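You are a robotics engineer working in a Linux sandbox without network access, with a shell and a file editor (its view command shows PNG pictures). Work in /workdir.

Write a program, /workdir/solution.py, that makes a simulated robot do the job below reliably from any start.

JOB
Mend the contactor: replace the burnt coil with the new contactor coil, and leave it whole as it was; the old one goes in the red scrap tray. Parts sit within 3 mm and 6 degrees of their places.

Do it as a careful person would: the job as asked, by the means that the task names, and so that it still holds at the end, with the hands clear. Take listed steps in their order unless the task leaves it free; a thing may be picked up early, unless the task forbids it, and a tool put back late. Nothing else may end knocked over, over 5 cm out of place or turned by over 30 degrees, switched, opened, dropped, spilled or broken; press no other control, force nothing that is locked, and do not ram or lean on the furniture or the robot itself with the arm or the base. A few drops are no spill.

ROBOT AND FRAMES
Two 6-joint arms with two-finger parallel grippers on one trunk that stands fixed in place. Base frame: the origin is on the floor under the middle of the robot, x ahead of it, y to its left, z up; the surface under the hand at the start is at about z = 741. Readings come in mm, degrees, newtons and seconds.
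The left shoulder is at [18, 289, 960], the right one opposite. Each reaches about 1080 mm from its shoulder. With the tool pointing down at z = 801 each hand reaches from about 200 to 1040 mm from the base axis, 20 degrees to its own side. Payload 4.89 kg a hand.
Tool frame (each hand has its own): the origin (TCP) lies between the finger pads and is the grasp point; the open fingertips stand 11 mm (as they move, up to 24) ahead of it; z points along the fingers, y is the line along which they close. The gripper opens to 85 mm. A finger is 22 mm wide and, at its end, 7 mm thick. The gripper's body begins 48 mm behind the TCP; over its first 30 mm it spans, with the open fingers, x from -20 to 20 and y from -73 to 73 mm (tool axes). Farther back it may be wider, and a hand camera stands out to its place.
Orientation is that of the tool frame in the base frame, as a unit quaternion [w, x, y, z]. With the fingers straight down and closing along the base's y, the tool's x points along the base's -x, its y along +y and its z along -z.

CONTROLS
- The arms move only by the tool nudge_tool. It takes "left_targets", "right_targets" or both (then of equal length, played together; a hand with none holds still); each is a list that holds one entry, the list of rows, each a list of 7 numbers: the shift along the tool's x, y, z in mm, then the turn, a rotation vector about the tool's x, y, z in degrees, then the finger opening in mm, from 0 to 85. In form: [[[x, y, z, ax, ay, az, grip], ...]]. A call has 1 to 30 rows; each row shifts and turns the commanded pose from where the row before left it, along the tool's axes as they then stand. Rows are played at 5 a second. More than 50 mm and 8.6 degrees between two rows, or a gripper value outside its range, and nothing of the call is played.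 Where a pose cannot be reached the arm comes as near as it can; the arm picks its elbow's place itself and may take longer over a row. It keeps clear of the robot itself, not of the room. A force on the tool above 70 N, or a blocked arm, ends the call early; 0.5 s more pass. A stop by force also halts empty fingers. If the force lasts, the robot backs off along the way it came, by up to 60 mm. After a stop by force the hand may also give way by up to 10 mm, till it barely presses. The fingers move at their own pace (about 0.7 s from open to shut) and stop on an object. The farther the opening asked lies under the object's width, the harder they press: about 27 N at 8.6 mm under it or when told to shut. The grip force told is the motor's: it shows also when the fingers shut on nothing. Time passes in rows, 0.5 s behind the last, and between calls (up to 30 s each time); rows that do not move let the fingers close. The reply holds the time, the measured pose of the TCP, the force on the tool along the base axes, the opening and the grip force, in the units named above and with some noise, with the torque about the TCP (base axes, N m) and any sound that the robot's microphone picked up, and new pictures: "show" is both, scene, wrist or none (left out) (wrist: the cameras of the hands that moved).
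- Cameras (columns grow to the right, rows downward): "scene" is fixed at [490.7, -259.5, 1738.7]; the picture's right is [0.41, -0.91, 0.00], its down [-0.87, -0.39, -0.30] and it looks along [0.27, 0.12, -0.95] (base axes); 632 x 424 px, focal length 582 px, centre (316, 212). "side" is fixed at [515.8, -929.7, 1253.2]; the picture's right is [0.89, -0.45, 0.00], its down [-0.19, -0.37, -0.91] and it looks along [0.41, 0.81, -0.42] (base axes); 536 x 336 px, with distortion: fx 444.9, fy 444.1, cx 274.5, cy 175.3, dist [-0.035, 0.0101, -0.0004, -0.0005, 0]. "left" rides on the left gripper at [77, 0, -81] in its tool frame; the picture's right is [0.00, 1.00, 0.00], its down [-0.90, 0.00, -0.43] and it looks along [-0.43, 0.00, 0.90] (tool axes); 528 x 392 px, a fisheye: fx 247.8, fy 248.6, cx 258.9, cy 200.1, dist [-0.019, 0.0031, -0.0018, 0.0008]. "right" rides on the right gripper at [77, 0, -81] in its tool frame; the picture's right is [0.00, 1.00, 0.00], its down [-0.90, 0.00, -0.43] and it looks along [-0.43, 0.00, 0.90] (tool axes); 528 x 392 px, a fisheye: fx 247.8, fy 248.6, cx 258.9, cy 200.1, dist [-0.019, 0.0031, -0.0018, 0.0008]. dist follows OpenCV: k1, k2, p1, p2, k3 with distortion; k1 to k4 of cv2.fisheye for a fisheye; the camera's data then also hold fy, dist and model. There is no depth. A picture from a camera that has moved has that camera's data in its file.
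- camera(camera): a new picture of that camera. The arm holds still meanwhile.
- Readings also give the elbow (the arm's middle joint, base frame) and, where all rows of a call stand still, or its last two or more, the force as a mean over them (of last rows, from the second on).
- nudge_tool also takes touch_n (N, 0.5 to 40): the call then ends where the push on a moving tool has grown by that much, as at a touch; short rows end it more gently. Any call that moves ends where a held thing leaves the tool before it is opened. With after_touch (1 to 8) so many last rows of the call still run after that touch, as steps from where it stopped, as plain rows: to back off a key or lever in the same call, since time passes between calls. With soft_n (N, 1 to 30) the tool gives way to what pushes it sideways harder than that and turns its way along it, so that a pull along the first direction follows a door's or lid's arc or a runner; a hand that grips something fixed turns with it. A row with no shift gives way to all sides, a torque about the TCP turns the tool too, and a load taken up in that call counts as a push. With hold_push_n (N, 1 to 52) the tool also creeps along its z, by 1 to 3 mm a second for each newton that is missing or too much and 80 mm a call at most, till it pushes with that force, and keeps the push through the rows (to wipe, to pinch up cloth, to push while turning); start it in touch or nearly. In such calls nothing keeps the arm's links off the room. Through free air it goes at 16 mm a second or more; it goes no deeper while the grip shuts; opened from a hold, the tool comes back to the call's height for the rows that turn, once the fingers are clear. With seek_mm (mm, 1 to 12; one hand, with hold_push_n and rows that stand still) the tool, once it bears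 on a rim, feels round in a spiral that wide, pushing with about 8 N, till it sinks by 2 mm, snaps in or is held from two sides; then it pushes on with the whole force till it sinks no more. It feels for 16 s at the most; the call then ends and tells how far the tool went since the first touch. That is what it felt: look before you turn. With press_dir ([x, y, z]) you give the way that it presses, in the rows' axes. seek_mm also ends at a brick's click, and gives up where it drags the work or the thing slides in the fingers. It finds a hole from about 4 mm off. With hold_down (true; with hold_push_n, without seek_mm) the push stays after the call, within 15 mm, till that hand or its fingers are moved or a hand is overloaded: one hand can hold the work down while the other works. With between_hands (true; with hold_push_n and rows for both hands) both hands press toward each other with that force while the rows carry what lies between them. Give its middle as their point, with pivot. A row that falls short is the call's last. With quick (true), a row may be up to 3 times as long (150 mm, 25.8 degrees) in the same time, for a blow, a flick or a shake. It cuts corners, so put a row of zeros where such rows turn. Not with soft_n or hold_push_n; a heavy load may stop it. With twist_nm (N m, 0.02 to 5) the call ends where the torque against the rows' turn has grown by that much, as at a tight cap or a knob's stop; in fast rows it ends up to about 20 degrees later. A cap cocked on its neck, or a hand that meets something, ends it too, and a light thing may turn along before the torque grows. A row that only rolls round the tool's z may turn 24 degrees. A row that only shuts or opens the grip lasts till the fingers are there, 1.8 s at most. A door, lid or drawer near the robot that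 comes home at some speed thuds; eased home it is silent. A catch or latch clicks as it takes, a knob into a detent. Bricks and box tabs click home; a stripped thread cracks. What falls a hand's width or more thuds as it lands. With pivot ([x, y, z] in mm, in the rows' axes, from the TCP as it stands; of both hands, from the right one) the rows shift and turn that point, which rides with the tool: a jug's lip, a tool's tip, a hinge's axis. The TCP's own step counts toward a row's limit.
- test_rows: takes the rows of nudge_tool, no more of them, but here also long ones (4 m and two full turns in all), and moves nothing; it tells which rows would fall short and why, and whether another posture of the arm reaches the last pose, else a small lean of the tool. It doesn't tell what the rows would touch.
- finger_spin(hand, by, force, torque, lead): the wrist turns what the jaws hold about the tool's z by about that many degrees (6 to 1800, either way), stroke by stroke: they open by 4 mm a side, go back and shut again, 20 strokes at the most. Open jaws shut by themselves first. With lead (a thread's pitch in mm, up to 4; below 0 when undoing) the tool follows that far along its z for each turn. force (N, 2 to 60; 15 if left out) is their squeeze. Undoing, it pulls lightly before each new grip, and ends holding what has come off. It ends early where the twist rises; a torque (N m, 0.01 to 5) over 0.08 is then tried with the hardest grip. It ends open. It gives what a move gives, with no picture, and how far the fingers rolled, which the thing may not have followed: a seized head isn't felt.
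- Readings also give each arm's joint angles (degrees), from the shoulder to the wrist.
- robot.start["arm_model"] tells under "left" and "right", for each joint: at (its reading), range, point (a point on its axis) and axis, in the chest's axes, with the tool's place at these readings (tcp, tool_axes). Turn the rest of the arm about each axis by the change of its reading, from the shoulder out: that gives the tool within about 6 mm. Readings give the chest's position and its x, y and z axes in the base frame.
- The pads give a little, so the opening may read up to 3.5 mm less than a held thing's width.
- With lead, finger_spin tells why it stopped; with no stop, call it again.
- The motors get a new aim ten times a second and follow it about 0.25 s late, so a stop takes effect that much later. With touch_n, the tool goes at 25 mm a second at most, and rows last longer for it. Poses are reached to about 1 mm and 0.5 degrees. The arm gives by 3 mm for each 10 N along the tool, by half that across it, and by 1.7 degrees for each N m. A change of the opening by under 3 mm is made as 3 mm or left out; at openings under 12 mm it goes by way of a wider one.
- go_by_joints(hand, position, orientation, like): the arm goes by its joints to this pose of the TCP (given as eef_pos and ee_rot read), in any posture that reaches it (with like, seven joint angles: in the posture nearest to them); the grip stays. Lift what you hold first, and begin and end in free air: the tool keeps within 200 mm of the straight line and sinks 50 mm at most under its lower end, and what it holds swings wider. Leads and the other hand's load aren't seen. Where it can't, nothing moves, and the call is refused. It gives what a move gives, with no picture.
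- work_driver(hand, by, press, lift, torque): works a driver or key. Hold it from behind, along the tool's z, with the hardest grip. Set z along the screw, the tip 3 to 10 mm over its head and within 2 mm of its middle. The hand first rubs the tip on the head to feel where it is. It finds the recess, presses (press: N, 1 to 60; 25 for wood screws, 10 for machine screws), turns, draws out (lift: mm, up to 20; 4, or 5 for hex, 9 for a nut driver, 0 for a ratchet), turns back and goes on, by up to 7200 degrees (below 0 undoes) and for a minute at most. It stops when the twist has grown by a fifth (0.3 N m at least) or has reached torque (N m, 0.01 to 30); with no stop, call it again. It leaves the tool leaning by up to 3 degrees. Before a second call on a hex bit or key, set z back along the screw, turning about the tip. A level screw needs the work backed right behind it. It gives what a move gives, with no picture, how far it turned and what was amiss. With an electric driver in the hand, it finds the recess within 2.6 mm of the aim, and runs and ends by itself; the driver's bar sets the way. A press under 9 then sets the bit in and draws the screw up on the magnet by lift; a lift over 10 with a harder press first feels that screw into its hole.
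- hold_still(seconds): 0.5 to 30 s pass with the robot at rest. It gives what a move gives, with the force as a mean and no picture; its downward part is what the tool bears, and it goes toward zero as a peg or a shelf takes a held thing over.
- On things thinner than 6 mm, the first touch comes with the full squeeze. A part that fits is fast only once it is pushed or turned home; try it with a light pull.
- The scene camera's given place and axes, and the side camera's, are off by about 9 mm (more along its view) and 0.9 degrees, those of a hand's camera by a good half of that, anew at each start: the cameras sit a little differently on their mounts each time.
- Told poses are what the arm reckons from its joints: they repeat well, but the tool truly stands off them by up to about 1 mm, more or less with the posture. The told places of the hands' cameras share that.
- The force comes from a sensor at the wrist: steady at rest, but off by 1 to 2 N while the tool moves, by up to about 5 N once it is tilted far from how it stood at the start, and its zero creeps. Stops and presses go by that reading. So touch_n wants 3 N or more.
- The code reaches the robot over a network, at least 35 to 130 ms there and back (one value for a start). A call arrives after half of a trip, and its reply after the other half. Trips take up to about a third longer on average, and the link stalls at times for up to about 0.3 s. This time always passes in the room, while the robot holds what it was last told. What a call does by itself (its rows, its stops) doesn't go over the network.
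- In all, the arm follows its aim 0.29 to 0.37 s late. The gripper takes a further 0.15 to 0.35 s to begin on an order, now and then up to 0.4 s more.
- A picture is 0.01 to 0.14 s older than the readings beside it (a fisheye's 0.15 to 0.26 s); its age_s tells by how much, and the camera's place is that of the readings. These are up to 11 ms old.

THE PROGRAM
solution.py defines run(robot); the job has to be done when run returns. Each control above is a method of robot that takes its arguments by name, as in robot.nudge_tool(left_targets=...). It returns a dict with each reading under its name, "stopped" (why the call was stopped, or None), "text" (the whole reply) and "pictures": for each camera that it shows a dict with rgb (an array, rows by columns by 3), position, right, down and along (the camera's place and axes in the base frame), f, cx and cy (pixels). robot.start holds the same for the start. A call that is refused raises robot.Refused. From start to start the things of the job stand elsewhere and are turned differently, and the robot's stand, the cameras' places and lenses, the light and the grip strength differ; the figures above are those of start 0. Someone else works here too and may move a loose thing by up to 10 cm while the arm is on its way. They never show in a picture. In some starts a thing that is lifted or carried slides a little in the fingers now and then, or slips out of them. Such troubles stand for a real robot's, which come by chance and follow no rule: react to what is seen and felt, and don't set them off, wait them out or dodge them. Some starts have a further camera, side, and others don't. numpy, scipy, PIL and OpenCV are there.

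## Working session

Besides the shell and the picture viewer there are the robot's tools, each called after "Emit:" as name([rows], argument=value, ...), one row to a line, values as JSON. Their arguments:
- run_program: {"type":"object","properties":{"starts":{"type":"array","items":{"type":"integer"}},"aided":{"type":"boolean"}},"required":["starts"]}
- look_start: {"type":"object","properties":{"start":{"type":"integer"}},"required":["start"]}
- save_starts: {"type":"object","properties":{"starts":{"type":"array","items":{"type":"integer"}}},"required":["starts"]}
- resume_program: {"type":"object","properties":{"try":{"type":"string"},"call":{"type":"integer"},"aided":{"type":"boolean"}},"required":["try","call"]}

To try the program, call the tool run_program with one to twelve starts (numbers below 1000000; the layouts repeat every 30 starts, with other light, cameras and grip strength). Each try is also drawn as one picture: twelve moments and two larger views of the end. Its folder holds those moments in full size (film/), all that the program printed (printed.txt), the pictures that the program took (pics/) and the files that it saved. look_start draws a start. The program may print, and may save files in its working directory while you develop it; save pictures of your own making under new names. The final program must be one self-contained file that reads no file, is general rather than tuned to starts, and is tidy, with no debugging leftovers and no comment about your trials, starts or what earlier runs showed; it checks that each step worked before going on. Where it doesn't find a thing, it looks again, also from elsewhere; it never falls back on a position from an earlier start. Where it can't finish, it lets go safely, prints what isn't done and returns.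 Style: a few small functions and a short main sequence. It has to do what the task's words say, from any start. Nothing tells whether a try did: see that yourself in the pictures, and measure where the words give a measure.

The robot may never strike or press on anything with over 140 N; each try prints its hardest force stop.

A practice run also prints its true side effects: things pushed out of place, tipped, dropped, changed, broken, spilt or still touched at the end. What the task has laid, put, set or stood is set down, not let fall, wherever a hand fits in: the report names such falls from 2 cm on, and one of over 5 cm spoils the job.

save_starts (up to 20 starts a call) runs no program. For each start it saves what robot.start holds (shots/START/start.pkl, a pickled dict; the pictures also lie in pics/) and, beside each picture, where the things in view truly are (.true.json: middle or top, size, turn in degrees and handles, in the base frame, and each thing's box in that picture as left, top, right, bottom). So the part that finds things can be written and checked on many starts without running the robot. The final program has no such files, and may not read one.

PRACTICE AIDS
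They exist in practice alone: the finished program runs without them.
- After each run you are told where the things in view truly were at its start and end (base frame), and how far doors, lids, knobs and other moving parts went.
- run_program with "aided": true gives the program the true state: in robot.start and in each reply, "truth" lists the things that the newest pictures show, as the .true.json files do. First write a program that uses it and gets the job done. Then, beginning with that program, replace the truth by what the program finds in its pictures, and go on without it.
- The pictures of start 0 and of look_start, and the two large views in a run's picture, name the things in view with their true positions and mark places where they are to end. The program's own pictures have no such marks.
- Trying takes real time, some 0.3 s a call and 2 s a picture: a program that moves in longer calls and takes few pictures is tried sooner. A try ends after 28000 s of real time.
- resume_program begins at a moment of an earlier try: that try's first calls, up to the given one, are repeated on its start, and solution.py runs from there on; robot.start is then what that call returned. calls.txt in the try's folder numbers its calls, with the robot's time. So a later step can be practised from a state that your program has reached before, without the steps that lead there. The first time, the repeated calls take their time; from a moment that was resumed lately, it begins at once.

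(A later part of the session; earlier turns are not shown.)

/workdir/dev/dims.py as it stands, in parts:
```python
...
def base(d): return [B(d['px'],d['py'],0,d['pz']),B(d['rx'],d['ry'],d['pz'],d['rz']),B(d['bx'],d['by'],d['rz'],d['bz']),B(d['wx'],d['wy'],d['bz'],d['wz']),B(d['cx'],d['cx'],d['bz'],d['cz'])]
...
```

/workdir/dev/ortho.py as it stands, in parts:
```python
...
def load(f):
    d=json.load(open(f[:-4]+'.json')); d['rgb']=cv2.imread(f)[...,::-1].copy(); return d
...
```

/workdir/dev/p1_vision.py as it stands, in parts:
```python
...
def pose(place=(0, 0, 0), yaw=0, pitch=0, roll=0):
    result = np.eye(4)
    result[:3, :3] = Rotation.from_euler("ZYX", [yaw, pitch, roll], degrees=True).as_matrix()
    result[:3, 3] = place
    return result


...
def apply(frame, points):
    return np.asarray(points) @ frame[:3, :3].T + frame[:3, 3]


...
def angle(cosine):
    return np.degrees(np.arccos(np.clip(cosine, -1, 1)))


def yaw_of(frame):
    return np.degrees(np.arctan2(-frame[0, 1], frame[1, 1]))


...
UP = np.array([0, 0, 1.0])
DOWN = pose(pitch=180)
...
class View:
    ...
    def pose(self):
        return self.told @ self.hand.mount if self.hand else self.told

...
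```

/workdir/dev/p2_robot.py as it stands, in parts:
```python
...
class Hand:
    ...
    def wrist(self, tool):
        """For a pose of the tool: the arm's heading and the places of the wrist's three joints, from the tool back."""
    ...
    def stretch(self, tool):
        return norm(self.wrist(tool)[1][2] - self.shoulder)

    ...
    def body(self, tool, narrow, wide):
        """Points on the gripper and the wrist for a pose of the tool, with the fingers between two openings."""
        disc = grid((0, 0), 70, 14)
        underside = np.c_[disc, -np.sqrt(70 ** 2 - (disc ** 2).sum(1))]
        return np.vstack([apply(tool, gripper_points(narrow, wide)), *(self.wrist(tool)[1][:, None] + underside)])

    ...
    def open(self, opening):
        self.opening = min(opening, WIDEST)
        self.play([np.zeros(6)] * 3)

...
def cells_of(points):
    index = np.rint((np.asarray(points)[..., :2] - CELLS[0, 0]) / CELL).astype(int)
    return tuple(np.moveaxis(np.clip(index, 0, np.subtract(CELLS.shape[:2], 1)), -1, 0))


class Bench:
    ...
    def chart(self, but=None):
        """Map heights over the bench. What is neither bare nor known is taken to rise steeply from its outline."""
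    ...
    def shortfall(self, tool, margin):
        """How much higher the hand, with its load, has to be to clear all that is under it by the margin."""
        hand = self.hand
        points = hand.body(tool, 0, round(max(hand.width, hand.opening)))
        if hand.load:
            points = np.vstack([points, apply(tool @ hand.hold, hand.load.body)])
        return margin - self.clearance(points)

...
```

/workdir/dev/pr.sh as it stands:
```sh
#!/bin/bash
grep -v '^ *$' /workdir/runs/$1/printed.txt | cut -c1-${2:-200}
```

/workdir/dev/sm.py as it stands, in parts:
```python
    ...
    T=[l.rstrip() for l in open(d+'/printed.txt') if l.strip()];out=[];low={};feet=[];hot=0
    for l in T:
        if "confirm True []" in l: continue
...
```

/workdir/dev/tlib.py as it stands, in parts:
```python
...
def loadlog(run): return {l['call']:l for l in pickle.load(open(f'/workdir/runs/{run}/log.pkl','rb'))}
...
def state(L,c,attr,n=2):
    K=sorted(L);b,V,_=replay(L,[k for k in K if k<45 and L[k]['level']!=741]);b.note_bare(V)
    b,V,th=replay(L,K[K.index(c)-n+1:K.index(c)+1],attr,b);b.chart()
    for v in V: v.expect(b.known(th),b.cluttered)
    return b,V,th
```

```bash
cd /workdir && cat dev/p3_dev.py && sed -i 's/    for l in T:/    for l in T:\n        if "confirm True []" in l: continue/' dev/sm.py && dev/pr.sh 013_start12 170
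```

```text
# ================================================================ dev wrapper
import pickle as _pk, time as _tm, traceback as _tb
np.set_printoptions(suppress=True, precision=1, linewidth=200)
DROPS = {"return spring": 3}; SEED = 0
_N = {"contactor top": "contactor top", "return spring": "return spring", "new coil": "contactor coil", "burnt coil": "burnt coil", "scrap tray": "red scrap tray"}
_S = dict(truth=None, t=0, call=0, log=[], bench=None, drop=None)
def _p(*a): print("[%d %.0fs]" % (_S["call"], _S["t"]), *a)
def _true(thing):
    for t in _S["truth"] or []:
        if t["name"] == _N.get(thing.name): return t
def _desc(thing, T=None):
    T = thing.pose if T is None else T
    c = apply(T, thing.middle); t = _true(thing)
    s = "%s at %s yaw %.0f tilt %.0f" % (thing.name, c.round(), yaw_of(T), angle(T[2, 2]))
    if t: s += " | err %s yaw %.1f truetilt %s" % (c - t["centre"], (yaw_of(T) - t["yaw"] - 90 + 180) % 360 - 180, t["tilt"])
    return s
class _Robot:
    def __init__(s, r): s.r, s.start, s.Refused = r, r.start, r.Refused
    def nudge_tool(s, **kw):
        _S["call"] += 1
        r = s.r.nudge_tool(**kw); _S["t"] = r["t"]; _S["r"] = r
        extra = [l for l in r["text"].split("\n") if not l.startswith(("t:", "left_", "right_", "chest", "stops so far")) and "joints allow" not in l and "as much as was asked" not in l]
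        if extra: _p("  !!", extra, r[_S["bench"].hand.side + "_force"])
        return r
    def camera(s, **kw):
        _S["call"] += 1
        r = s.r.camera(**kw); _S["truth"] = r.get("truth"); b = _S["bench"]; h = b.hand
        _S["log"].append(dict(call=_S["call"], pic=r["pictures"][kw["camera"]], truth=r.get("truth"), tool=h.pose, width=h.width, mount=h.mount, level=b.level, load=h.load and h.load.name, poses={t.name: t.pose for t in b.known()}))
        return r
def _wrap(name, after):
    f = globals()[name]
    def g(*a, **k):
        t0 = _tm.process_time(); r = f(*a, **k); _S["dt"] = _tm.process_time() - t0; after(r, *a); return r
    globals()[name] = g
def _merit(r, *a): _S.setdefault("m", []).append(round(float(r[1]), 2)); _S["fit"] = r[0]
def _ms():
    m = _S.pop("m", []); return m if len(m) < 4 else m[:1] + m[-2:]
_wrap("best_fit", _merit)
_wrap("sight", lambda r, b, w, v: _p("sight", r, _ms(), w.centre))
_wrap("calibrate", lambda r, b, w: _p("calibrate", r, b.hand.side, r and _desc(b.top), "level %.1f" % b.level, step_between(np.eye(4), b.hand.mount)))
_wrap("confirm", lambda r, b, t, *s: _p("confirm", r, _ms(), _desc(t, None if r else _S["fit"])))
_wrap("search", lambda r, b, t, s: _p("search", r, _ms(), "%.0fs" % _S["dt"], "" if r else _desc(t, _S["fit"])))
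_wrap("plan", lambda r, b, t, o, g: _p("plan", len(o), "tool", *(Rotation.from_matrix((e @ r[0] @ DOWN)[:3, :3]).as_euler("ZYX", degrees=True).round()[:2] for e in (t.pose, r[1])), "to", r[1][:3, 3], "tilt %.0f" % angle(r[1][2, 2])))
_wrap("check_hold", lambda r, b: _p("hold", _ms(), "seen-kept", (_S["fit"] - b.hand.load.pose)[:3, 3] @ b.hand.pose[:3, :3], "w", b.hand.width, b.hand.hold[:3, 3], _desc(b.hand.load).split("|")[-1]))
_wrap("right_way_round", lambda r, t, v, f: _p("label", t.name, "%.3f" % (colour_scores(t, v, r, fineness=60) - colour_scores(t, v, r @ pose(yaw=180), fineness=60))[0]))
_wrap("press_home", lambda r, b: _p("press", r))
_let_go = let_go
def let_go(b):
    _p("let go: foot %.1f" % (apply(b.hand.load.pose, b.hand.load.corners)[:, 2].min() - b.level), "F", _S["r"][b.hand.side + "_force"]); _let_go(b)
_init = Bench.__init__
def _i(s, r): _S["bench"] = s; _init(s, r)
Bench.__init__ = _i
def _inject(robot):
    rng = np.random.default_rng(int(abs(robot.start["left_eef_pos"][0] * 10)) + int(robot.start["pictures"]["scene"]["rgb"].sum()) + SEED)
    play = Hand.play; left = dict(DROPS)
    def pl(s, steps, **o):
        if s.load and not o and len(steps) > 4 and left.get(s.load.name, 0) > 0 and rng.random() < (0.25 if norm(steps[0][:3]) < 6.5 else 0.5):
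            left[s.load.name] -= 1; k = int(rng.integers(1, len(steps) - 1)); play(s, steps[:k]); lost, s.load = s.load, None
            kick = np.r_[0, 0, 0, rng.uniform(-1, 1, 3) * 4.9]; n = int(rng.integers(0, 4)) * (_S["bench"].clearance(apply(lost.pose, lost.body)) > 12)
            if n: play(s, [kick] * n)
            w = s.opening; s.opening = min(85, w + 32); play(s, [steps[k] * 0.3] + [np.zeros(6)] * 2); s.opening = w
            _p("INJECT", lost.name, "foot", (lost.pose[:3, 3] - _S["bench"].base.pose[:3, 3]).round())
            raise Setback("dropped")
        return play(s, steps, **o)
    Hand.play = pl
_run = run
def run(robot):
    try:
        if DROPS: _inject(robot)
        _run(_Robot(robot))
    except Exception: print(_tb.format_exc())
    finally:
        b = _S["bench"]; _p("end, cpu %.0f" % _tm.process_time())
        _pk.dump(_S["log"], open("log.pkl", "wb"))
        cv2.imwrite("map.png", np.dstack([np.clip(b.heights * 2, 0, 255), np.clip(b.heights, 0, 255), (b.votes > 0) * 80]).astype(np.uint8)[::-1, ::-1])
        print(" \n" * 1500)
[0 0s] sight True [1.15, 1.15] [911.4 181.9 792.4]
[3 11s] sight True [0.85, 0.88] [913.9 170.2 804.4]
[11 28s] label contactor 0.039
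[11 28s] calibrate True left contactor top at [915. 160. 810.] yaw 34 tilt 0 | err [ 0.1  0.1 -0.8] yaw 0.7 truetilt 0 level 746.8 [-6.3 -4.5 -0.6 -0.5 -0.5  0.1]
Stopped: the new coil was not found. Not done: find the new coil, find the scrap tray, take the top off, take the spring off, scrap the burnt coil, fit the new coil, put 
[72 248s] end, cpu 132
```

```bash
cd /workdir && ls runs/013_start12 runs/013_start12/pics | head -70 | tr '\n' ' '; cat runs/013_start12/calls.txt | cut -c1-110 | sed -n 10,30p; cat shots/12/pics/*scene*.true.json | python3 -c "
import json,sys
for t in json.load(sys.stdin) if True else []: print(t if not isinstance(t,dict) else (t.get('name'),t.get('centre'),t.get('yaw')))"; cat dev/tlib.py; cat dev/t8.py
```

```text
runs/013_start12: calls.txt film film.png log.pkl map.png pics printed.txt solution.py  runs/013_start12/pics: 000_left.json 000_left.png 000_right.json 000_right.png 000_scene.json 000_scene.png 000_side.json 000_side.png 004_left.json 004_left.png 007_left.json 007_left.png 009_left.json 009_left.png 012_left.json 012_left.png 014_left.json 014_left.png 017_left.json 017_left.png 019_left.json 019_left.png 022_left.json 022_left.png 024_left.json 024_left.png 027_left.json 027_left.png 029_left.json 029_left.png 032_left.json 032_left.png 035_left.json 035_left.png 037_left.json 037_left.png 041_left.json 041_left.png 044_left.json 044_left.png 046_left.json 046_left.png 049_left.json 049_left.png 051_left.json 051_left.png 054_left.json 054_left.png 056_left.json 056_left.png 060_left.json 060_left.png 064_left.json 064_left.png 066_left.json 066_left.png 070_left.json 070_left.png 073_left.json 10 28.0 s nudge_tool
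11 28.1 s camera
12 34.2 s nudge_tool
13 34.3 s camera
14 37.8 s nudge_tool
15 37.9 s camera
16 50.5 s nudge_tool
17 50.6 s camera
18 53.6 s nudge_tool
19 53.7 s camera
20 72.2 s nudge_tool
21 72.2 s camera
22 76.3 s nudge_tool
23 76.4 s camera
24 79.5 s nudge_tool
25 79.5 s camera
26 91.0 s nudge_tool
27 91.1 s camera
28 94.2 s nudge_tool
29 94.3 s camera
30 110.3 s nudge_tool
time_s
things
import sys,pickle,json,time,glob
sys.path.insert(0,'/workdir/dev')
from sol import *
np.set_printoptions(suppress=True,precision=1,linewidth=170)
class H: pass
def things():
    return {'contactor top':Thing('top',TOP),'contactor coil':Thing('coil',COIL),'burnt coil':Thing('burnt',BURNT_COIL),'return spring':Thing('spring',SPRING),'red scrap tray':Thing('tray',TRAY)}
def tr(l,name):
    for t in l['truth']:
        if t['name']==name: return t
def tpose(t): return pose((*t['centre'][:2],t['foot_top_z'][0]),t['yaw']+90)
def tool(l):
    T=np.eye(4);T[:3,:3]=Rotation.from_quat(l['quat'],scalar_first=True).as_matrix();T[:3,3]=l['pos'];return T
def mkview(l,h):
    h.width=l['width'];h.pose=tool(l);return View(l['pic'],h)
def yaw(T): return np.degrees(np.arctan2(T[1,0],T[0,0]))
def err(T,G): return np.r_[T[:3,3]-G[:3,3],(yaw(T)-yaw(G)+180)%360-180]
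def calibrate(L,h,rng=np.random.default_rng(0)):
    W=Thing('c',CONTACTOR);h.mount=np.eye(4)
    V=[mkview(l,h) for l in L if l['tag'] in('survey','cal')]
    for v in V: v.expect([])
    G=shifted(tpose(tr(L[1],'contactor top')),(0,0,-SEAT))
    S=shifted(G@pose(yaw=rng.normal()*4),(*rng.normal(size=2)*15,741-G[2,3]))
    g=grid(S[:3,3],60,8);S=scan(W,V[:1],np.c_[g,np.full(len(g),741)],UPRIGHT,1,0)[0]
    ms=[best_fit(W,V[:1],[S@pose(yaw=a)],FLAT) for a in (0,90,180,270)]
    T,m=max(ms,key=lambda f:f[1])
    T2,sup,M=fit_edges(W,V,T,LEVEL,reaches=(12,12,9,9,7,5,4,3,2,2),mount=(9,9,9,1,1,1));h.mount=M
    return T2,G,sup,[(round(err(a,G)[3]),round(b,2)) for a,b in ms],V
def draw(view,items,rgb,k=2):
    im=cv2.resize(np.ascontiguousarray(rgb[...,::-1]),None,fx=k,fy=k,interpolation=cv2.INTER_CUBIC)
    for th,T,col in items:
        rel=inv(view.pose)@T;eye=inv(rel)[:3,3]
        seen=cast(th.boxes+[[.15],[-.15]],eye,th.points-eye)[0]>1
        for p in view.project(apply(rel,th.points[seen])): cv2.circle(im,tuple(int(x) for x in (p+.5)*k),1,col,-1)
    return im
NM={"contactor top": "contactor top", "return spring": "return spring", "new coil": "contactor coil", "burnt coil": "burnt coil", "scrap tray": "red scrap tray"}
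class FR:
    start=pickle.load(open('/workdir/shots/0/start.pkl','rb'))
def loadlog(run): return {l['call']:l for l in pickle.load(open(f'/workdir/runs/{run}/log.pkl','rb'))}
def replay(L,calls,attr=None,b=None):
    b=b or Bench(FR);V=[]
    for c in calls:
        l=L[c];h=b.hand;h.pose,h.width,h.mount,b.level=l['tool'],l['width'],l['mount'],l['level']
        for t in (b.base,b.tray,b.top,b.spring,b.coil,b.burnt): t.pose=l['poses'].get(t.name)
        v=View(l['pic'],h);v.rgb=l['pic']['rgb'];th=getattr(b,attr) if attr else None
        v.expect(b.known(th));V.append(v)
    return b,V,th
PAL=np.array([(255,255,255),(0,0,0),(30,60,110),(255,0,0),(0,0,255),(0,255,255),(0,140,0)],np.uint8)
def crop(im,v,p,r,size=240,k=1):
    q=apply(inv(v.pose),p);c=(v.project(q)+.5)*k;r=int(r*248/norm(q)*k)
    if im.ndim==2: im=cv2.cvtColor(np.clip(im*255,0,255).astype(np.uint8),cv2.COLOR_GRAY2BGR)
    return cv2.resize(cv2.getRectSubPix(np.ascontiguousarray(im),(2*r,2*r),tuple(map(float,c))),(size,size),interpolation=cv2.INTER_CUBIC if 2*r<size else cv2.INTER_AREA)[::-1,::-1].copy()
def sheet(ims,cols,f='/workdir/dev/m1.png'):
    ims=list(ims)
    while len(ims)%cols: ims.append(ims[0]*0)
    cv2.imwrite(f,np.vstack([np.hstack(ims[i:i+cols]) for i in range(0,len(ims),cols)]))
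def state(L,c,attr,n=2):
    K=sorted(L);b,V,_=replay(L,[k for k in K if k<45 and L[k]['level']!=741]);b.note_bare(V)
    b,V,th=replay(L,K[K.index(c)-n+1:K.index(c)+1],attr,b);b.chart()
    for v in V: v.expect(b.known(th),b.cluttered)
    return b,V,th
from tlib import *
ims=[]
for a in sys.argv[1:]:
    run,c=a.split(':');L=loadlog(run)
    if c=='map': ims.append(cv2.resize(cv2.imread(f'runs/{run}/map.png')[:,100:640],(396,294)));continue
    c=min(L,key=lambda k:abs(k-int(c)));b,V,_=replay(L,[c]);v=V[0]
    ims+=[cv2.resize(np.ascontiguousarray(x[::-1,::-1]),(396,294),interpolation=cv2.INTER_AREA) for x in (v.rgb[...,::-1],PAL[v.like[:7].argmax(0)])]
sheet(ims,4)
```

```bash
cd /workdir && python3 -c "
import json,glob
for t in json.load(open(glob.glob('shots/12/pics/*scene*.true.json')[0]))['things']: print(t.get('name'),t.get('centre'),t.get('yaw'))"; python3 dev/t8.py 013_start12:13 013_start12:17 013_start12:19 013_start12:map
```

```text
contactor coil [750.0, 18.0, 764.0] -44.0
contactor top [915.0, 160.0, 811.0] -57.0
scrap None -60.0
plug-in timer [658.0, 419.0, 781.0] -50.0
plug-in timer [706.0, 345.0, 781.0] -65.0
auxiliary contact block [734.0, 467.0, 765.0] -66.0
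duct cover [820.0, 467.0, 753.0] -54.0
```

View /workdir/dev/m1.png

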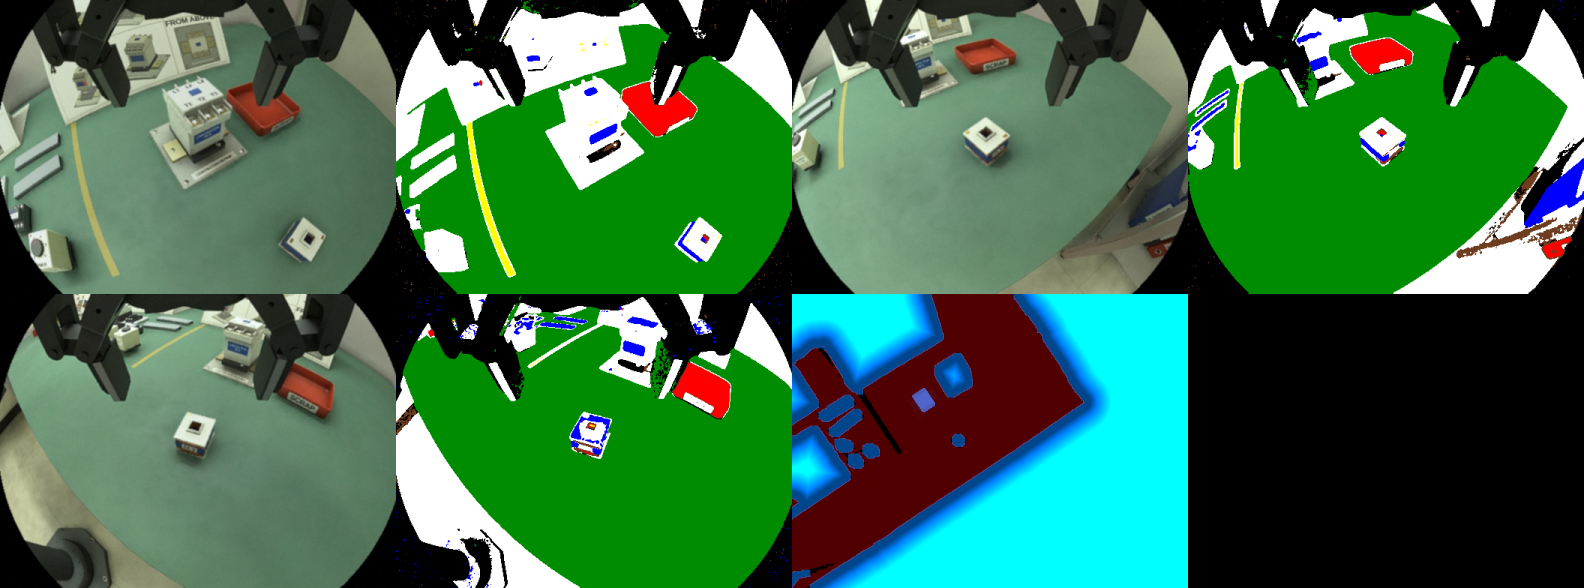

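```bash
cd /workdir && cat > dev/t10.py <<'E'
from tlib import *
def wb(rgb):
    logs = np.log(cv2.GaussianBlur(np.asarray(rgb,np.float32), (0, 0), 0.6) + 8)
    tone = np.dstack([logs.mean(2), logs[..., 0] - logs[..., 1], logs[..., 2] - logs[..., 1]])
    lit = tone[tone[..., 0] > 3.8]
    bench = np.median(lit[lit[:, 1] <= np.percentile(lit[:, 1], 15) + 0.1], axis=0)
    pale = lit[(lit[:, 0] > bench[0]) & (lit[:, 1] > bench[1] + 0.15) & (np.abs(lit[:, 1:]).max(1) < 0.3)]
    return np.r_[bench,np.median(pale[:,1:],axis=0)]
np.set_printoptions(precision=2)
for run in sys.argv[1:]:
    L=loadlog(run);W=np.array([wb(l['pic']['rgb']) for l in L.values()])
    print(run,'cal',np.median(W[:5],0),'med',np.median(W,0),'min',W.min(0),'max',W.max(0))
E
python3 dev/t10.py 013_start12 013_start3 013_start6 013_start7 013_start10 013_start19 012_start4 012_start21
cat > dev/t11.py <<'E'
from tlib import *
L=loadlog('013_start12');b,V,th=state(L,19,'coil')
b.hand=b.hands[0];h=b.hand;point=np.array([750,18,764.])
b.chart()
heading = h.wrist(pose(point) @ DOWN)[0]
for t in (42,-18,-48,-108):
  turn=t+yaw_of(b.base.pose)-heading
  for share in(1,.7):
    tool = pose(point, heading, 0) @ pose(yaw=share*turn, pitch=-25) @ DOWN
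    tool = tool @ pose(-apply(h.camera, (204) * UP))
    last,middle,_=h.wrist(tool)[1]
    print(t,turn,h.stretch(tool),angle((middle - last) @ tool[:3, 0] / 100),b.shortfall(tool,20))
for c in (21,23,25): print(c,L[c]['tool'][:3,3],Rotation.from_matrix((L[c]['tool']@DOWN)[:3,:3]).as_euler('ZYX',degrees=True))
E
python3 dev/t11.py
```

```text
013_start12 cal [ 4.82 -0.29 -0.21 -0.04 -0.12] med [ 4.79 -0.28 -0.21 -0.04 -0.18] min [ 4.66 -0.3  -0.22 -0.05 -0.21] max [ 4.93 -0.28 -0.21 -0.03 -0.12]
013_start3 cal [ 5.13 -0.29 -0.23  0.01 -0.13] med [ 5.07 -0.29 -0.23  0.   -0.14] min [ 4.89 -0.32 -0.24 -0.01 -0.16] max [ 5.26 -0.27 -0.23  0.01 -0.12]
013_start6 cal [ 5.   -0.32  0.01  0.04  0.02] med [ 4.89 -0.32  0.01  0.04  0.01] min [ 4.72 -0.35 -0.    0.03  0.  ] max [ 5.07 -0.31  0.01  0.05  0.02]
013_start7 cal [ 4.98 -0.42 -0.24  0.01 -0.1 ] med [ 5.   -0.41 -0.25  0.01 -0.12] min [ 4.81 -0.47 -0.26 -0.05 -0.18] max [ 5.14 -0.39 -0.24  0.02 -0.1 ]
013_start10 cal [ 4.95 -0.39 -0.18 -0.04 -0.14] med [ 4.93 -0.39 -0.19 -0.05 -0.14] min [ 4.78 -0.41 -0.19 -0.07 -0.16] max [ 5.08 -0.38 -0.18 -0.03 -0.1 ]
013_start19 cal [ 4.85 -0.31 -0.12 -0.03 -0.03] med [ 4.8  -0.31 -0.12 -0.03 -0.03] min [ 4.67 -0.33 -0.13 -0.04 -0.05] max [ 5.03 -0.3  -0.11 -0.03 -0.02]
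012_start4 cal [ 5.   -0.3  -0.28  0.02 -0.06] med [ 4.97 -0.3  -0.28  0.02 -0.06] min [ 4.81 -0.32 -0.3   0.01 -0.08] max [ 5.11 -0.29 -0.27  0.03 -0.05]
012_start21 cal [ 5.01 -0.44 -0.17 -0.01 -0.07] med [ 4.97 -0.45 -0.17 -0.02 -0.07] min [ 4.82 -0.48 -0.19 -0.03 -0.09] max [ 5.14 -0.44 -0.16 -0.01 -0.06]
42 96.25233034694767 802.1901189783067 108.74258041946183 20.611860133195933
42 96.25233034694767 726.4427263206197 77.34218746385027 44.86632678267972
-18 36.25233034694767 653.3482418427664 41.369273812690885 67.32163069605701
-18 36.25233034694767 633.7536222281881 28.853629745604806 72.62083100991833
-48 6.2523303469476765 610.2379205671155 7.092919410694403 75.43881767506008
-48 6.2523303469476765 608.7871609173288 4.968378950980121 74.85025862130317
-108 -53.74766965305233 648.102575860317 62.023669785011265 -59.57405183098956
-108 -53.74766965305233 621.2927742400533 43.175807045523236 -59.57405183098956
21 [698.3 -87.  903.6] [ 80.3 -23.4 -10.7]
23 [679.9  58.  924.2] [  1.7 -10.3   0.2]
25 [730.5 -17.3 924.2] [ 66.1 -10.1  -0. ]
```

```bash
cd /workdir && cat > dev/t11.py <<'E'
from tlib import *
L=loadlog('013_start12')
for c in list(L)[4:16]: print(c,L[c]['tool'][:3,3],Rotation.from_matrix((L[c]['tool']@DOWN)[:3,:3]).as_euler('ZYX',degrees=True))
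b,V,th=state(L,19,'coil')
b.hand=b.hands[0];h=b.hand;point=np.array([750,18,764.])
b.chart()
heading = h.wrist(pose(point) @ DOWN)[0]
for t in (-18,):
  turn=t+yaw_of(b.base.pose)-heading
  for far in range(0,201,40):
    tool = pose(point, heading, 0) @ pose(yaw=turn, pitch=-25) @ DOWN
    tool = tool @ pose(-apply(h.camera, (204+far) * UP))
    P=h.body(tool,0,85);i=(P[:,2]-b.heights[cells_of(P)]).argmin()
    print(t,turn,h.stretch(tool),b.shortfall(tool,20),P[i],b.heights[cells_of(P[i])])
E
python3 dev/t11.py
```

```text
11 [888.9 166.7 952. ] [34.5 -7.4 -6.9]
13 [829.9 157.7 924.1] [ 1.5 -9.9  0.2]
15 [849.4  87.2 917.3] [ 67.7 -12.8  -9.7]
17 [697.   15.8 891.8] [  1.6 -10.   -0.1]
19 [727.5 -30.4 892. ] [65.7 -9.9 -0.1]
21 [698.3 -87.  903.6] [ 80.3 -23.4 -10.7]
23 [679.9  58.  924.2] [  1.7 -10.3   0.2]
25 [730.5 -17.3 924.2] [ 66.1 -10.1  -0. ]
27 [718.7  17.2 864.5] [  1.5 -10.   -0.1]
29 [736.   -9.5 865. ] [ 65.7 -10.   -0. ]
32 [697.9 -86.2 903.5] [ 80.4 -23.4 -10.5]
34 [641.7 296.2 923.9] [  1.6 -10.1  -0.1]
-18 36.25233034694767 653.3482418427664 67.32163069605701 [451.2 -97.2 969.5] 270.0
-18 36.25233034694767 641.1225248466906 40.991266433914575 [ 418.9 -100.6  995.8] 270.0
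-18 36.25233034694767 631.1425732896254 14.565272964333985 [ 386.7 -103.6 1022.2] 270.0
-18 36.25233034694767 623.5193363800324 52.528941814237015 [490.  -77.9 966.9] 252.61710155886126
-18 36.25233034694767 618.3444829375599 71.1521264717785 [471.4 -80.1 965.6] 270.0
-18 36.25233034694767 615.6857361130009 45.73630130475044 [441.7 -88.4 991.1] 270.0
```

```bash
cd /workdir && N=30 python3 dev/sm.py 013_start19 013_start7; N=8 python3 dev/sm.py 013_start6 013_start3 013_start10
```

```text
013_start7 OK [259 554s] end, cpu 134 feet -0.0 -1.8 4.2 23.9 54.1 25.5 low new 0.97 tray 0.98 top 0.89 spring 0.61 burnt 0.87
    [70 170s] INJECT return spring foot [-27. 59. 71.]
    [80 193s] confirm False [-0.41, 0.28, 0.28] return spring at [ 740. -269. 765.] yaw -26 tilt 90 | err [ 86.2 -194. 1.3] yaw 109.5 truetilt 90
    [80 193s] confirm False [] return spring at [ 740. -269. 765.] yaw -26 tilt 90 | err [ 86.2 -194. 1.3] yaw 109.5 truetilt 90
    [88 222s] confirm True [0.4, 1.14, 1.14] return spring at [654. -75. 765.] yaw 42 tilt 90 | err [-0.2 0.4 1.3] yaw 177.1 truetilt 90
    [88 222s] plan 7 tool [ 42. -30.] [10. 60.] to [ 601.5 -187.7 750.2] tilt 0
    [110 266s] confirm True [1.38, 1.42] return spring at [ 602. -188. 760.] yaw 10 tilt 0 | err [0.1 0.2 1.2] yaw 134.6 truetilt 180
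    [175 382s] confirm True [1.37, 1.37] return spring at [ 602. -188. 760.] yaw 10 tilt 0 | err [-0.2 0.2 1.2] yaw 134.6 truetilt 180
    [186 399s] INJECT return spring foot [-180. 100. 48.]
    [196 421s] confirm True [-0.91, 1.47, 1.47] return spring at [ 574. -187. 760.] yaw -0 tilt 0 | err [ 0.3 -0.2 1.2] yaw 103.0 truetilt 180
    [196 421s] plan 62 tool [ 0. -0.] [ 9. -0.] to [ 781. -287.8 804.4] tilt 0
    [206 443s] INJECT return spring foot [-208. 101. 24.]
    [211 450s] confirm True [0.12, 1.23, 1.23] return spring at [ 586. -170. 760.] yaw -0 tilt 0 | err [-0.2 0.2 1.2] yaw 103.0 truetilt 180
    [211 450s] plan 68 tool [ 0. -0.] [ 9. -0.] to [ 781. -287.8 804.4] tilt 0
    [229 488s] confirm True [0.6, 0.61, 0.61] return spring at [ 782. -288. 814.] yaw 10 tilt 0 | err [-0.3 -0.7 1.4] yaw 103.6 truetilt 180
013_start19 FAIL [134 304s] end, cpu 99 feet 0.5 low new 1.18 tray 1.17 top 1.02 spring 0.84
    [70 164s] INJECT return spring foot [ 0. 0. 65.]
    [75 171s] confirm True [1.05, 0.84, 0.84] return spring at [ 789. -243. 802.] yaw 14 tilt 0 | err [-1.3 0.5 -0.2] yaw -0.1 truetilt 0
    [75 171s] plan 65 tool [14. -0.] [14. -0.] to [ 769.2 -103.5 737.6] tilt 0
    [85 192s] INJECT return spring foot [-6. 39. 70.]
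    [95 213s] confirm False [-0.34, 0.33, 0.33] return spring at [ 748. -238. 753.] yaw 177 tilt 90 | err [ 55. -210.6 -0.3] yaw -56.6 truetilt 90
    [95 213s] confirm False [] return spring at [ 748. -238. 753.] yaw 177 tilt 90 | err [ 55. -210.6 -0.3] yaw -56.6 truetilt 90
    [103 242s] confirm True [0.35, 0.98, 0.98] return spring at [693. -27. 753.] yaw 54 tilt 90 | err [-0.1 0.2 -0.3] yaw -180.0 truetilt 90
    Trying again: there is no way to move the return spring.
    [107 255s] confirm True [0.99] return spring at [694. -27. 753.] yaw 53 tilt 90 | err [ 0.6 0.4 -0.3] yaw 178.8 truetilt 90
    Trying again: there is no way to move the return spring.
    [113 265s] confirm True [0.98] return spring at [693. -27. 753.] yaw 53 tilt 90 | err [ 0.4 -0.3 -0.3] yaw 178.8 truetilt 90
    Trying again: there is no way to move the return spring.
    [117 272s] confirm True [0.94] return spring at [693. -27. 753.] yaw 53 tilt 90 | err [-0.1 0.2 -0.3] yaw 179.4 truetilt 90
    Trying again: there is no way to move the return spring.
    [121 279s] confirm True [0.98] return spring at [693. -27. 753.] yaw 53 tilt 90 | err [ 0.1 0.2 -0.3] yaw 179.4 truetilt 90
    Trying again: there is no way to move the return spring.
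    [125 286s] confirm True [1.0] return spring at [693. -27. 753.] yaw 53 tilt 90 | err [ 0.1 0.2 -0.3] yaw 178.8 truetilt 90
    Trying again: there is no way to move the return spring.
    [129 294s] confirm True [1.03] return spring at [694. -27. 753.] yaw 50 tilt 90 | err [ 1.1 -0.3 -0.3] yaw 176.2 truetilt 90
    Trying again: there is no way to move the return spring.
    [133 302s] confirm True [1.02] return spring at [695. -27. 753.] yaw 48 tilt 90 | err [ 1.6 0.2 -0.3] yaw 174.4 truetilt 90
    Trying again: there is no way to move the return spring.
    Stopped: the return spring could not be brought to its place. Not done: take the spring off, scrap the burnt coil, fit the new coil, put the spring and the top back.
013_start3 OK [260 506s] end, cpu 109 feet 0.4 0.3 4.1 24.1 53.5 25.0 low new 0.88 tray 0.90 top 0.76 spring 0.57 burnt 0.84
    [164 319s] INJECT return spring foot [-120. 110. 59.]
    [174 339s] confirm True [-0.79, 0.89, 0.89] return spring at [ 636. -345. 740.] yaw -0 tilt 0 | err [ 0.9 0.4 -1.1] yaw 157.0 truetilt 0
    [174 339s] plan 13 tool [ 0. -0.] [5. 0.] to [ 744.6 -345.7 784.2] tilt 0
    [183 359s] INJECT return spring foot [-110. 1. 4.]
    [189 367s] confirm True [0.83, 0.89, 0.89] return spring at [ 634. -344. 744.] yaw 0 tilt 0 | err [-1.2 -0.4 2.8] yaw 159.0 truetilt 0
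    [189 367s] plan 17 tool [-0. 0.] [5. 0.] to [ 744.6 -345.7 784.2] tilt 0
    [199 383s] INJECT return spring foot [-112. 1. 71.]
    [208 402s] confirm True [-0.11, 0.73, 0.73] return spring at [ 634. -351. 740.] yaw -0 tilt 0 | err [ 1.1 -0.3 -1.1] yaw 174.0 truetilt 0
013_start6 FAIL [234 491s] end, cpu 93 feet -0.2 4.9 24.5 55.1 52.4 25.2 low new 0.99 tray 0.91 top 0.78 spring 0.66 burnt 0.76
    [38 112s] plan 28 tool [ 33. -15.] [ 33. -15.] to [810.1 289.1 740.8] tilt 0
    [64 158s] plan 24 tool [ 33. -15.] [ 33. -15.] to [720.1 199.1 740.8] tilt 0
    [76 176s] INJECT return spring foot [-103. 30. 71.]
    [88 201s] confirm True [-0.32, 1.31, 1.31] return spring at [800. 158. 751.] yaw -0 tilt 0 | err [0.4 0.9 0.8] yaw -44.0 truetilt 0
    [96 224s] plan 13 tool [-147. 45.] [ 0. -45.] to [999.3 23.7 766.8] tilt 90
    [124 280s] confirm True [0.76, 0.76] burnt coil at [982. 23. 767.] yaw 180 tilt 90 | err [ 0.4 -0.5 0.7] yaw -0.4 truetilt 90
    [128 288s] plan 31 tool [109. -15.] [ 33. -15.] to [900.1 149.1 765. ] tilt 0
    [152 329s] plan 45 tool [ 0. -15.] [ 33. -15.] to [899.3 149. 795.1] tilt 0
013_start10 OK [207 415s] end, cpu 87 feet -0.1 0.3 4.1 24.1 56.2 25.1 low new 0.97 tray 0.97 top 0.92 spring 0.60 burnt 0.81
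    [67 161s] INJECT return spring foot [ 0. 1. 66.]
    [72 168s] confirm True [1.0, 0.83, 0.83] return spring at [ 831. -279. 808.] yaw 9 tilt 0 | err [-0. 1.1 1.6] yaw 0.4 truetilt 0
    [72 168s] plan 56 tool [ 9. -0.] [ 9. -0.] to [ 761. -149.9 743.4] tilt 0
    [127 266s] plan 14 tool [ 64. -15.] [ 9. -15.] to [ 831. -279.9 767.6] tilt 0
    [193 388s] !! ['the right tool went since the first touch: [2.1, 0.6, 0.3]', 'stopped in row 3 (right hand): it sank and bears again, or is held from two sides; the comma
```

```bash
cd /workdir && dev/pr.sh 013_start6 210 | tail -24; dev/pr.sh 013_start10 330 | tail -16 | head -9;  python3 dev/t8.py 013_start19:101 013_start19:103 013_start19:map 013_start7:88 013_start7:map
```

```text
[152 329s] confirm True [1.36, 1.36] return spring at [800. 157. 751.] yaw -0 tilt 0 | err [0.2 0.4 0.8] yaw -44.0 truetilt 0
[152 329s] plan 45 tool [  0. -15.] [ 33. -15.] to [899.3 149.  795.1] tilt 0
[160 342s] hold [1.56, 1.52] seen-kept [0. 0. 0.] w 29.6 [ 3.3  0.  31.7]  err [ 0.5 -0.1  0.9] yaw -44.2 truetilt 0
[163 347s] hold [1.56] seen-kept [0. 0. 0.] w 29.6 [ 4.9  0.  29. ]  err [-1.4 -1.4  3. ] yaw -43.6 truetilt 0
[166 350s] hold [1.17] seen-kept [0. 0. 0.] w 29.6 [ 4.9  0.  29. ]  err [-1.9 -1.1  2.8] yaw -44.1 truetilt 0
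[167 360s]   !! ['the left tool went since the first touch: [2.2, -1.2, -1.0]', 'stopped in row 3 (left hand): it sank and bears again, or is held from two sides; the commanded pose is now the measured one'] [-
[167 360s] let go: foot 55.1 F [-1.6, -0.2, 0.9]
[173 369s] confirm True [0.7, 0.7] return spring at [903. 149. 805.] yaw 33 tilt 0 | err [0.3 0.2 1. ] yaw -44.6 truetilt 0
[173 369s] plan 16 tool [ 33. -15.] [ 33. -15.] to [899.3 149.  795.1] tilt 0
[184 385s] hold [1.09, 1.55] seen-kept [ 1.5 -0.  -1.2] w 29.6 [ 3.2  0.  31.1]  err [ 0.8 -0.   0.6] yaw -44.6 truetilt 0
[186 386s] hold [1.62] seen-kept [-0.  -0.   0.8] w 29.6 [ 3.2  0.  31.1]  err [0.4 0.7 0.6] yaw -44.6 truetilt 1
[189 390s] hold [1.28] seen-kept [ 0. -0.  1.] w 29.6 [ 3.2  0.  31.1]  err [1.1 0.6 0.7] yaw -44.9 truetilt 1
[190 405s]   !! ['the left tool went since the first touch: [-1.6, 1.3, -4.4]', 'stopped in row 3 (left hand): it sank and bears again, or is held from two sides; the commanded pose is now the measured one'] [1
[190 405s] let go: foot 52.4 F [1.4, -1.3, -0.8]
[196 415s] confirm True [0.64, 0.66, 0.66] return spring at [898. 150. 805.] yaw 33 tilt 0 | err [ 0.4 -0.4  1. ] yaw -42.7 truetilt 0
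[200 428s] confirm True [1.14, 1.13] contactor top at [810. 289. 780.] yaw 33 tilt 0 | err [-0.5 -0.   0.1] yaw 0.3 truetilt 0
[200 428s] plan 40 tool [ 33. -15.] [ 33. -15.] to [900.1 149.1 765. ] tilt 0
[211 445s] hold [1.09, 0.98] seen-kept [-0.1 -0.  -0.1] w 56.0 [14.9  0.  60.2]  err [ 0.4 -0.6  0.4] yaw -0.1 truetilt 0
[214 451s] hold [0.86] seen-kept [-0.2 -0.   0.2] w 56.0 [14.9  0.  60.2]  err [ 0.3 -0.2  0.3] yaw -0.6 truetilt 0
[219 461s] let go: foot 25.2 F [0.6, -0.7, -3.3]
[225 471s] confirm True [0.83, 0.78] contactor top at [901. 149. 804.] yaw 34 tilt 0 | err [ 1.   0.4 -0.7] yaw -0.5 truetilt 0
[232 487s]   !! ['heard: snap'] [-10.6, -4.3, 35.2]
Stopped: the hand did not get where it was sent. Not done: put the spring and the top back.
[234 491s] end, cpu 93
[157 316s] hold [1.36, 1.52] seen-kept [-0.  -0.   1.3] w 30.5 [ 0.1  0.  26.7]  err [ 0.9 -0.4  1.3] yaw 0.4 truetilt 0
[160 322s] hold [1.42] seen-kept [ 0.  -0.   0.8] w 30.5 [ 0.1  0.  26.7]  err [ 0.6 -0.1  1.1] yaw -0.1 truetilt 0
[165 329s] let go: foot 56.2 F [-0.7, -0.9, -0.5]
[171 339s] confirm True [0.6, 0.6, 0.6] return spring at [ 830. -279.  808.] yaw 10 tilt 0 | err [-0.   0.8  1.6] yaw -0.1 truetilt 0
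[175 351s] confirm True [1.14, 1.13] contactor top at [ 651. -309.  783.] yaw 9 tilt 0 | err [-0.3  0.8  0.6] yaw 0.0 truetilt 0
[175 351s] plan 48 tool [ 9. -0.] [ 9. -0.] to [ 831.  -279.9  767.6] tilt 0
[186 369s] hold [1.07, 0.82] seen-kept [0. 0. 0.] w 56.0 [-1.6  0.  63.3]  err [ 2.3 -0.3 -1.8] yaw -0.4 truetilt 0
[189 376s] hold [0.71] seen-kept [0.2 0.  0.7] w 56.0 [-1.6  0.  63.3]  err [ 1.8  0.1 -1.8] yaw -0.4 truetilt 0
[192 382s] hold [0.76] seen-kept [0. 0. 0.] w 56.0 [-0.6  0.  60.8]  err [ 0.9 -0.1  0.4] yaw -0.1 truetilt 1
```

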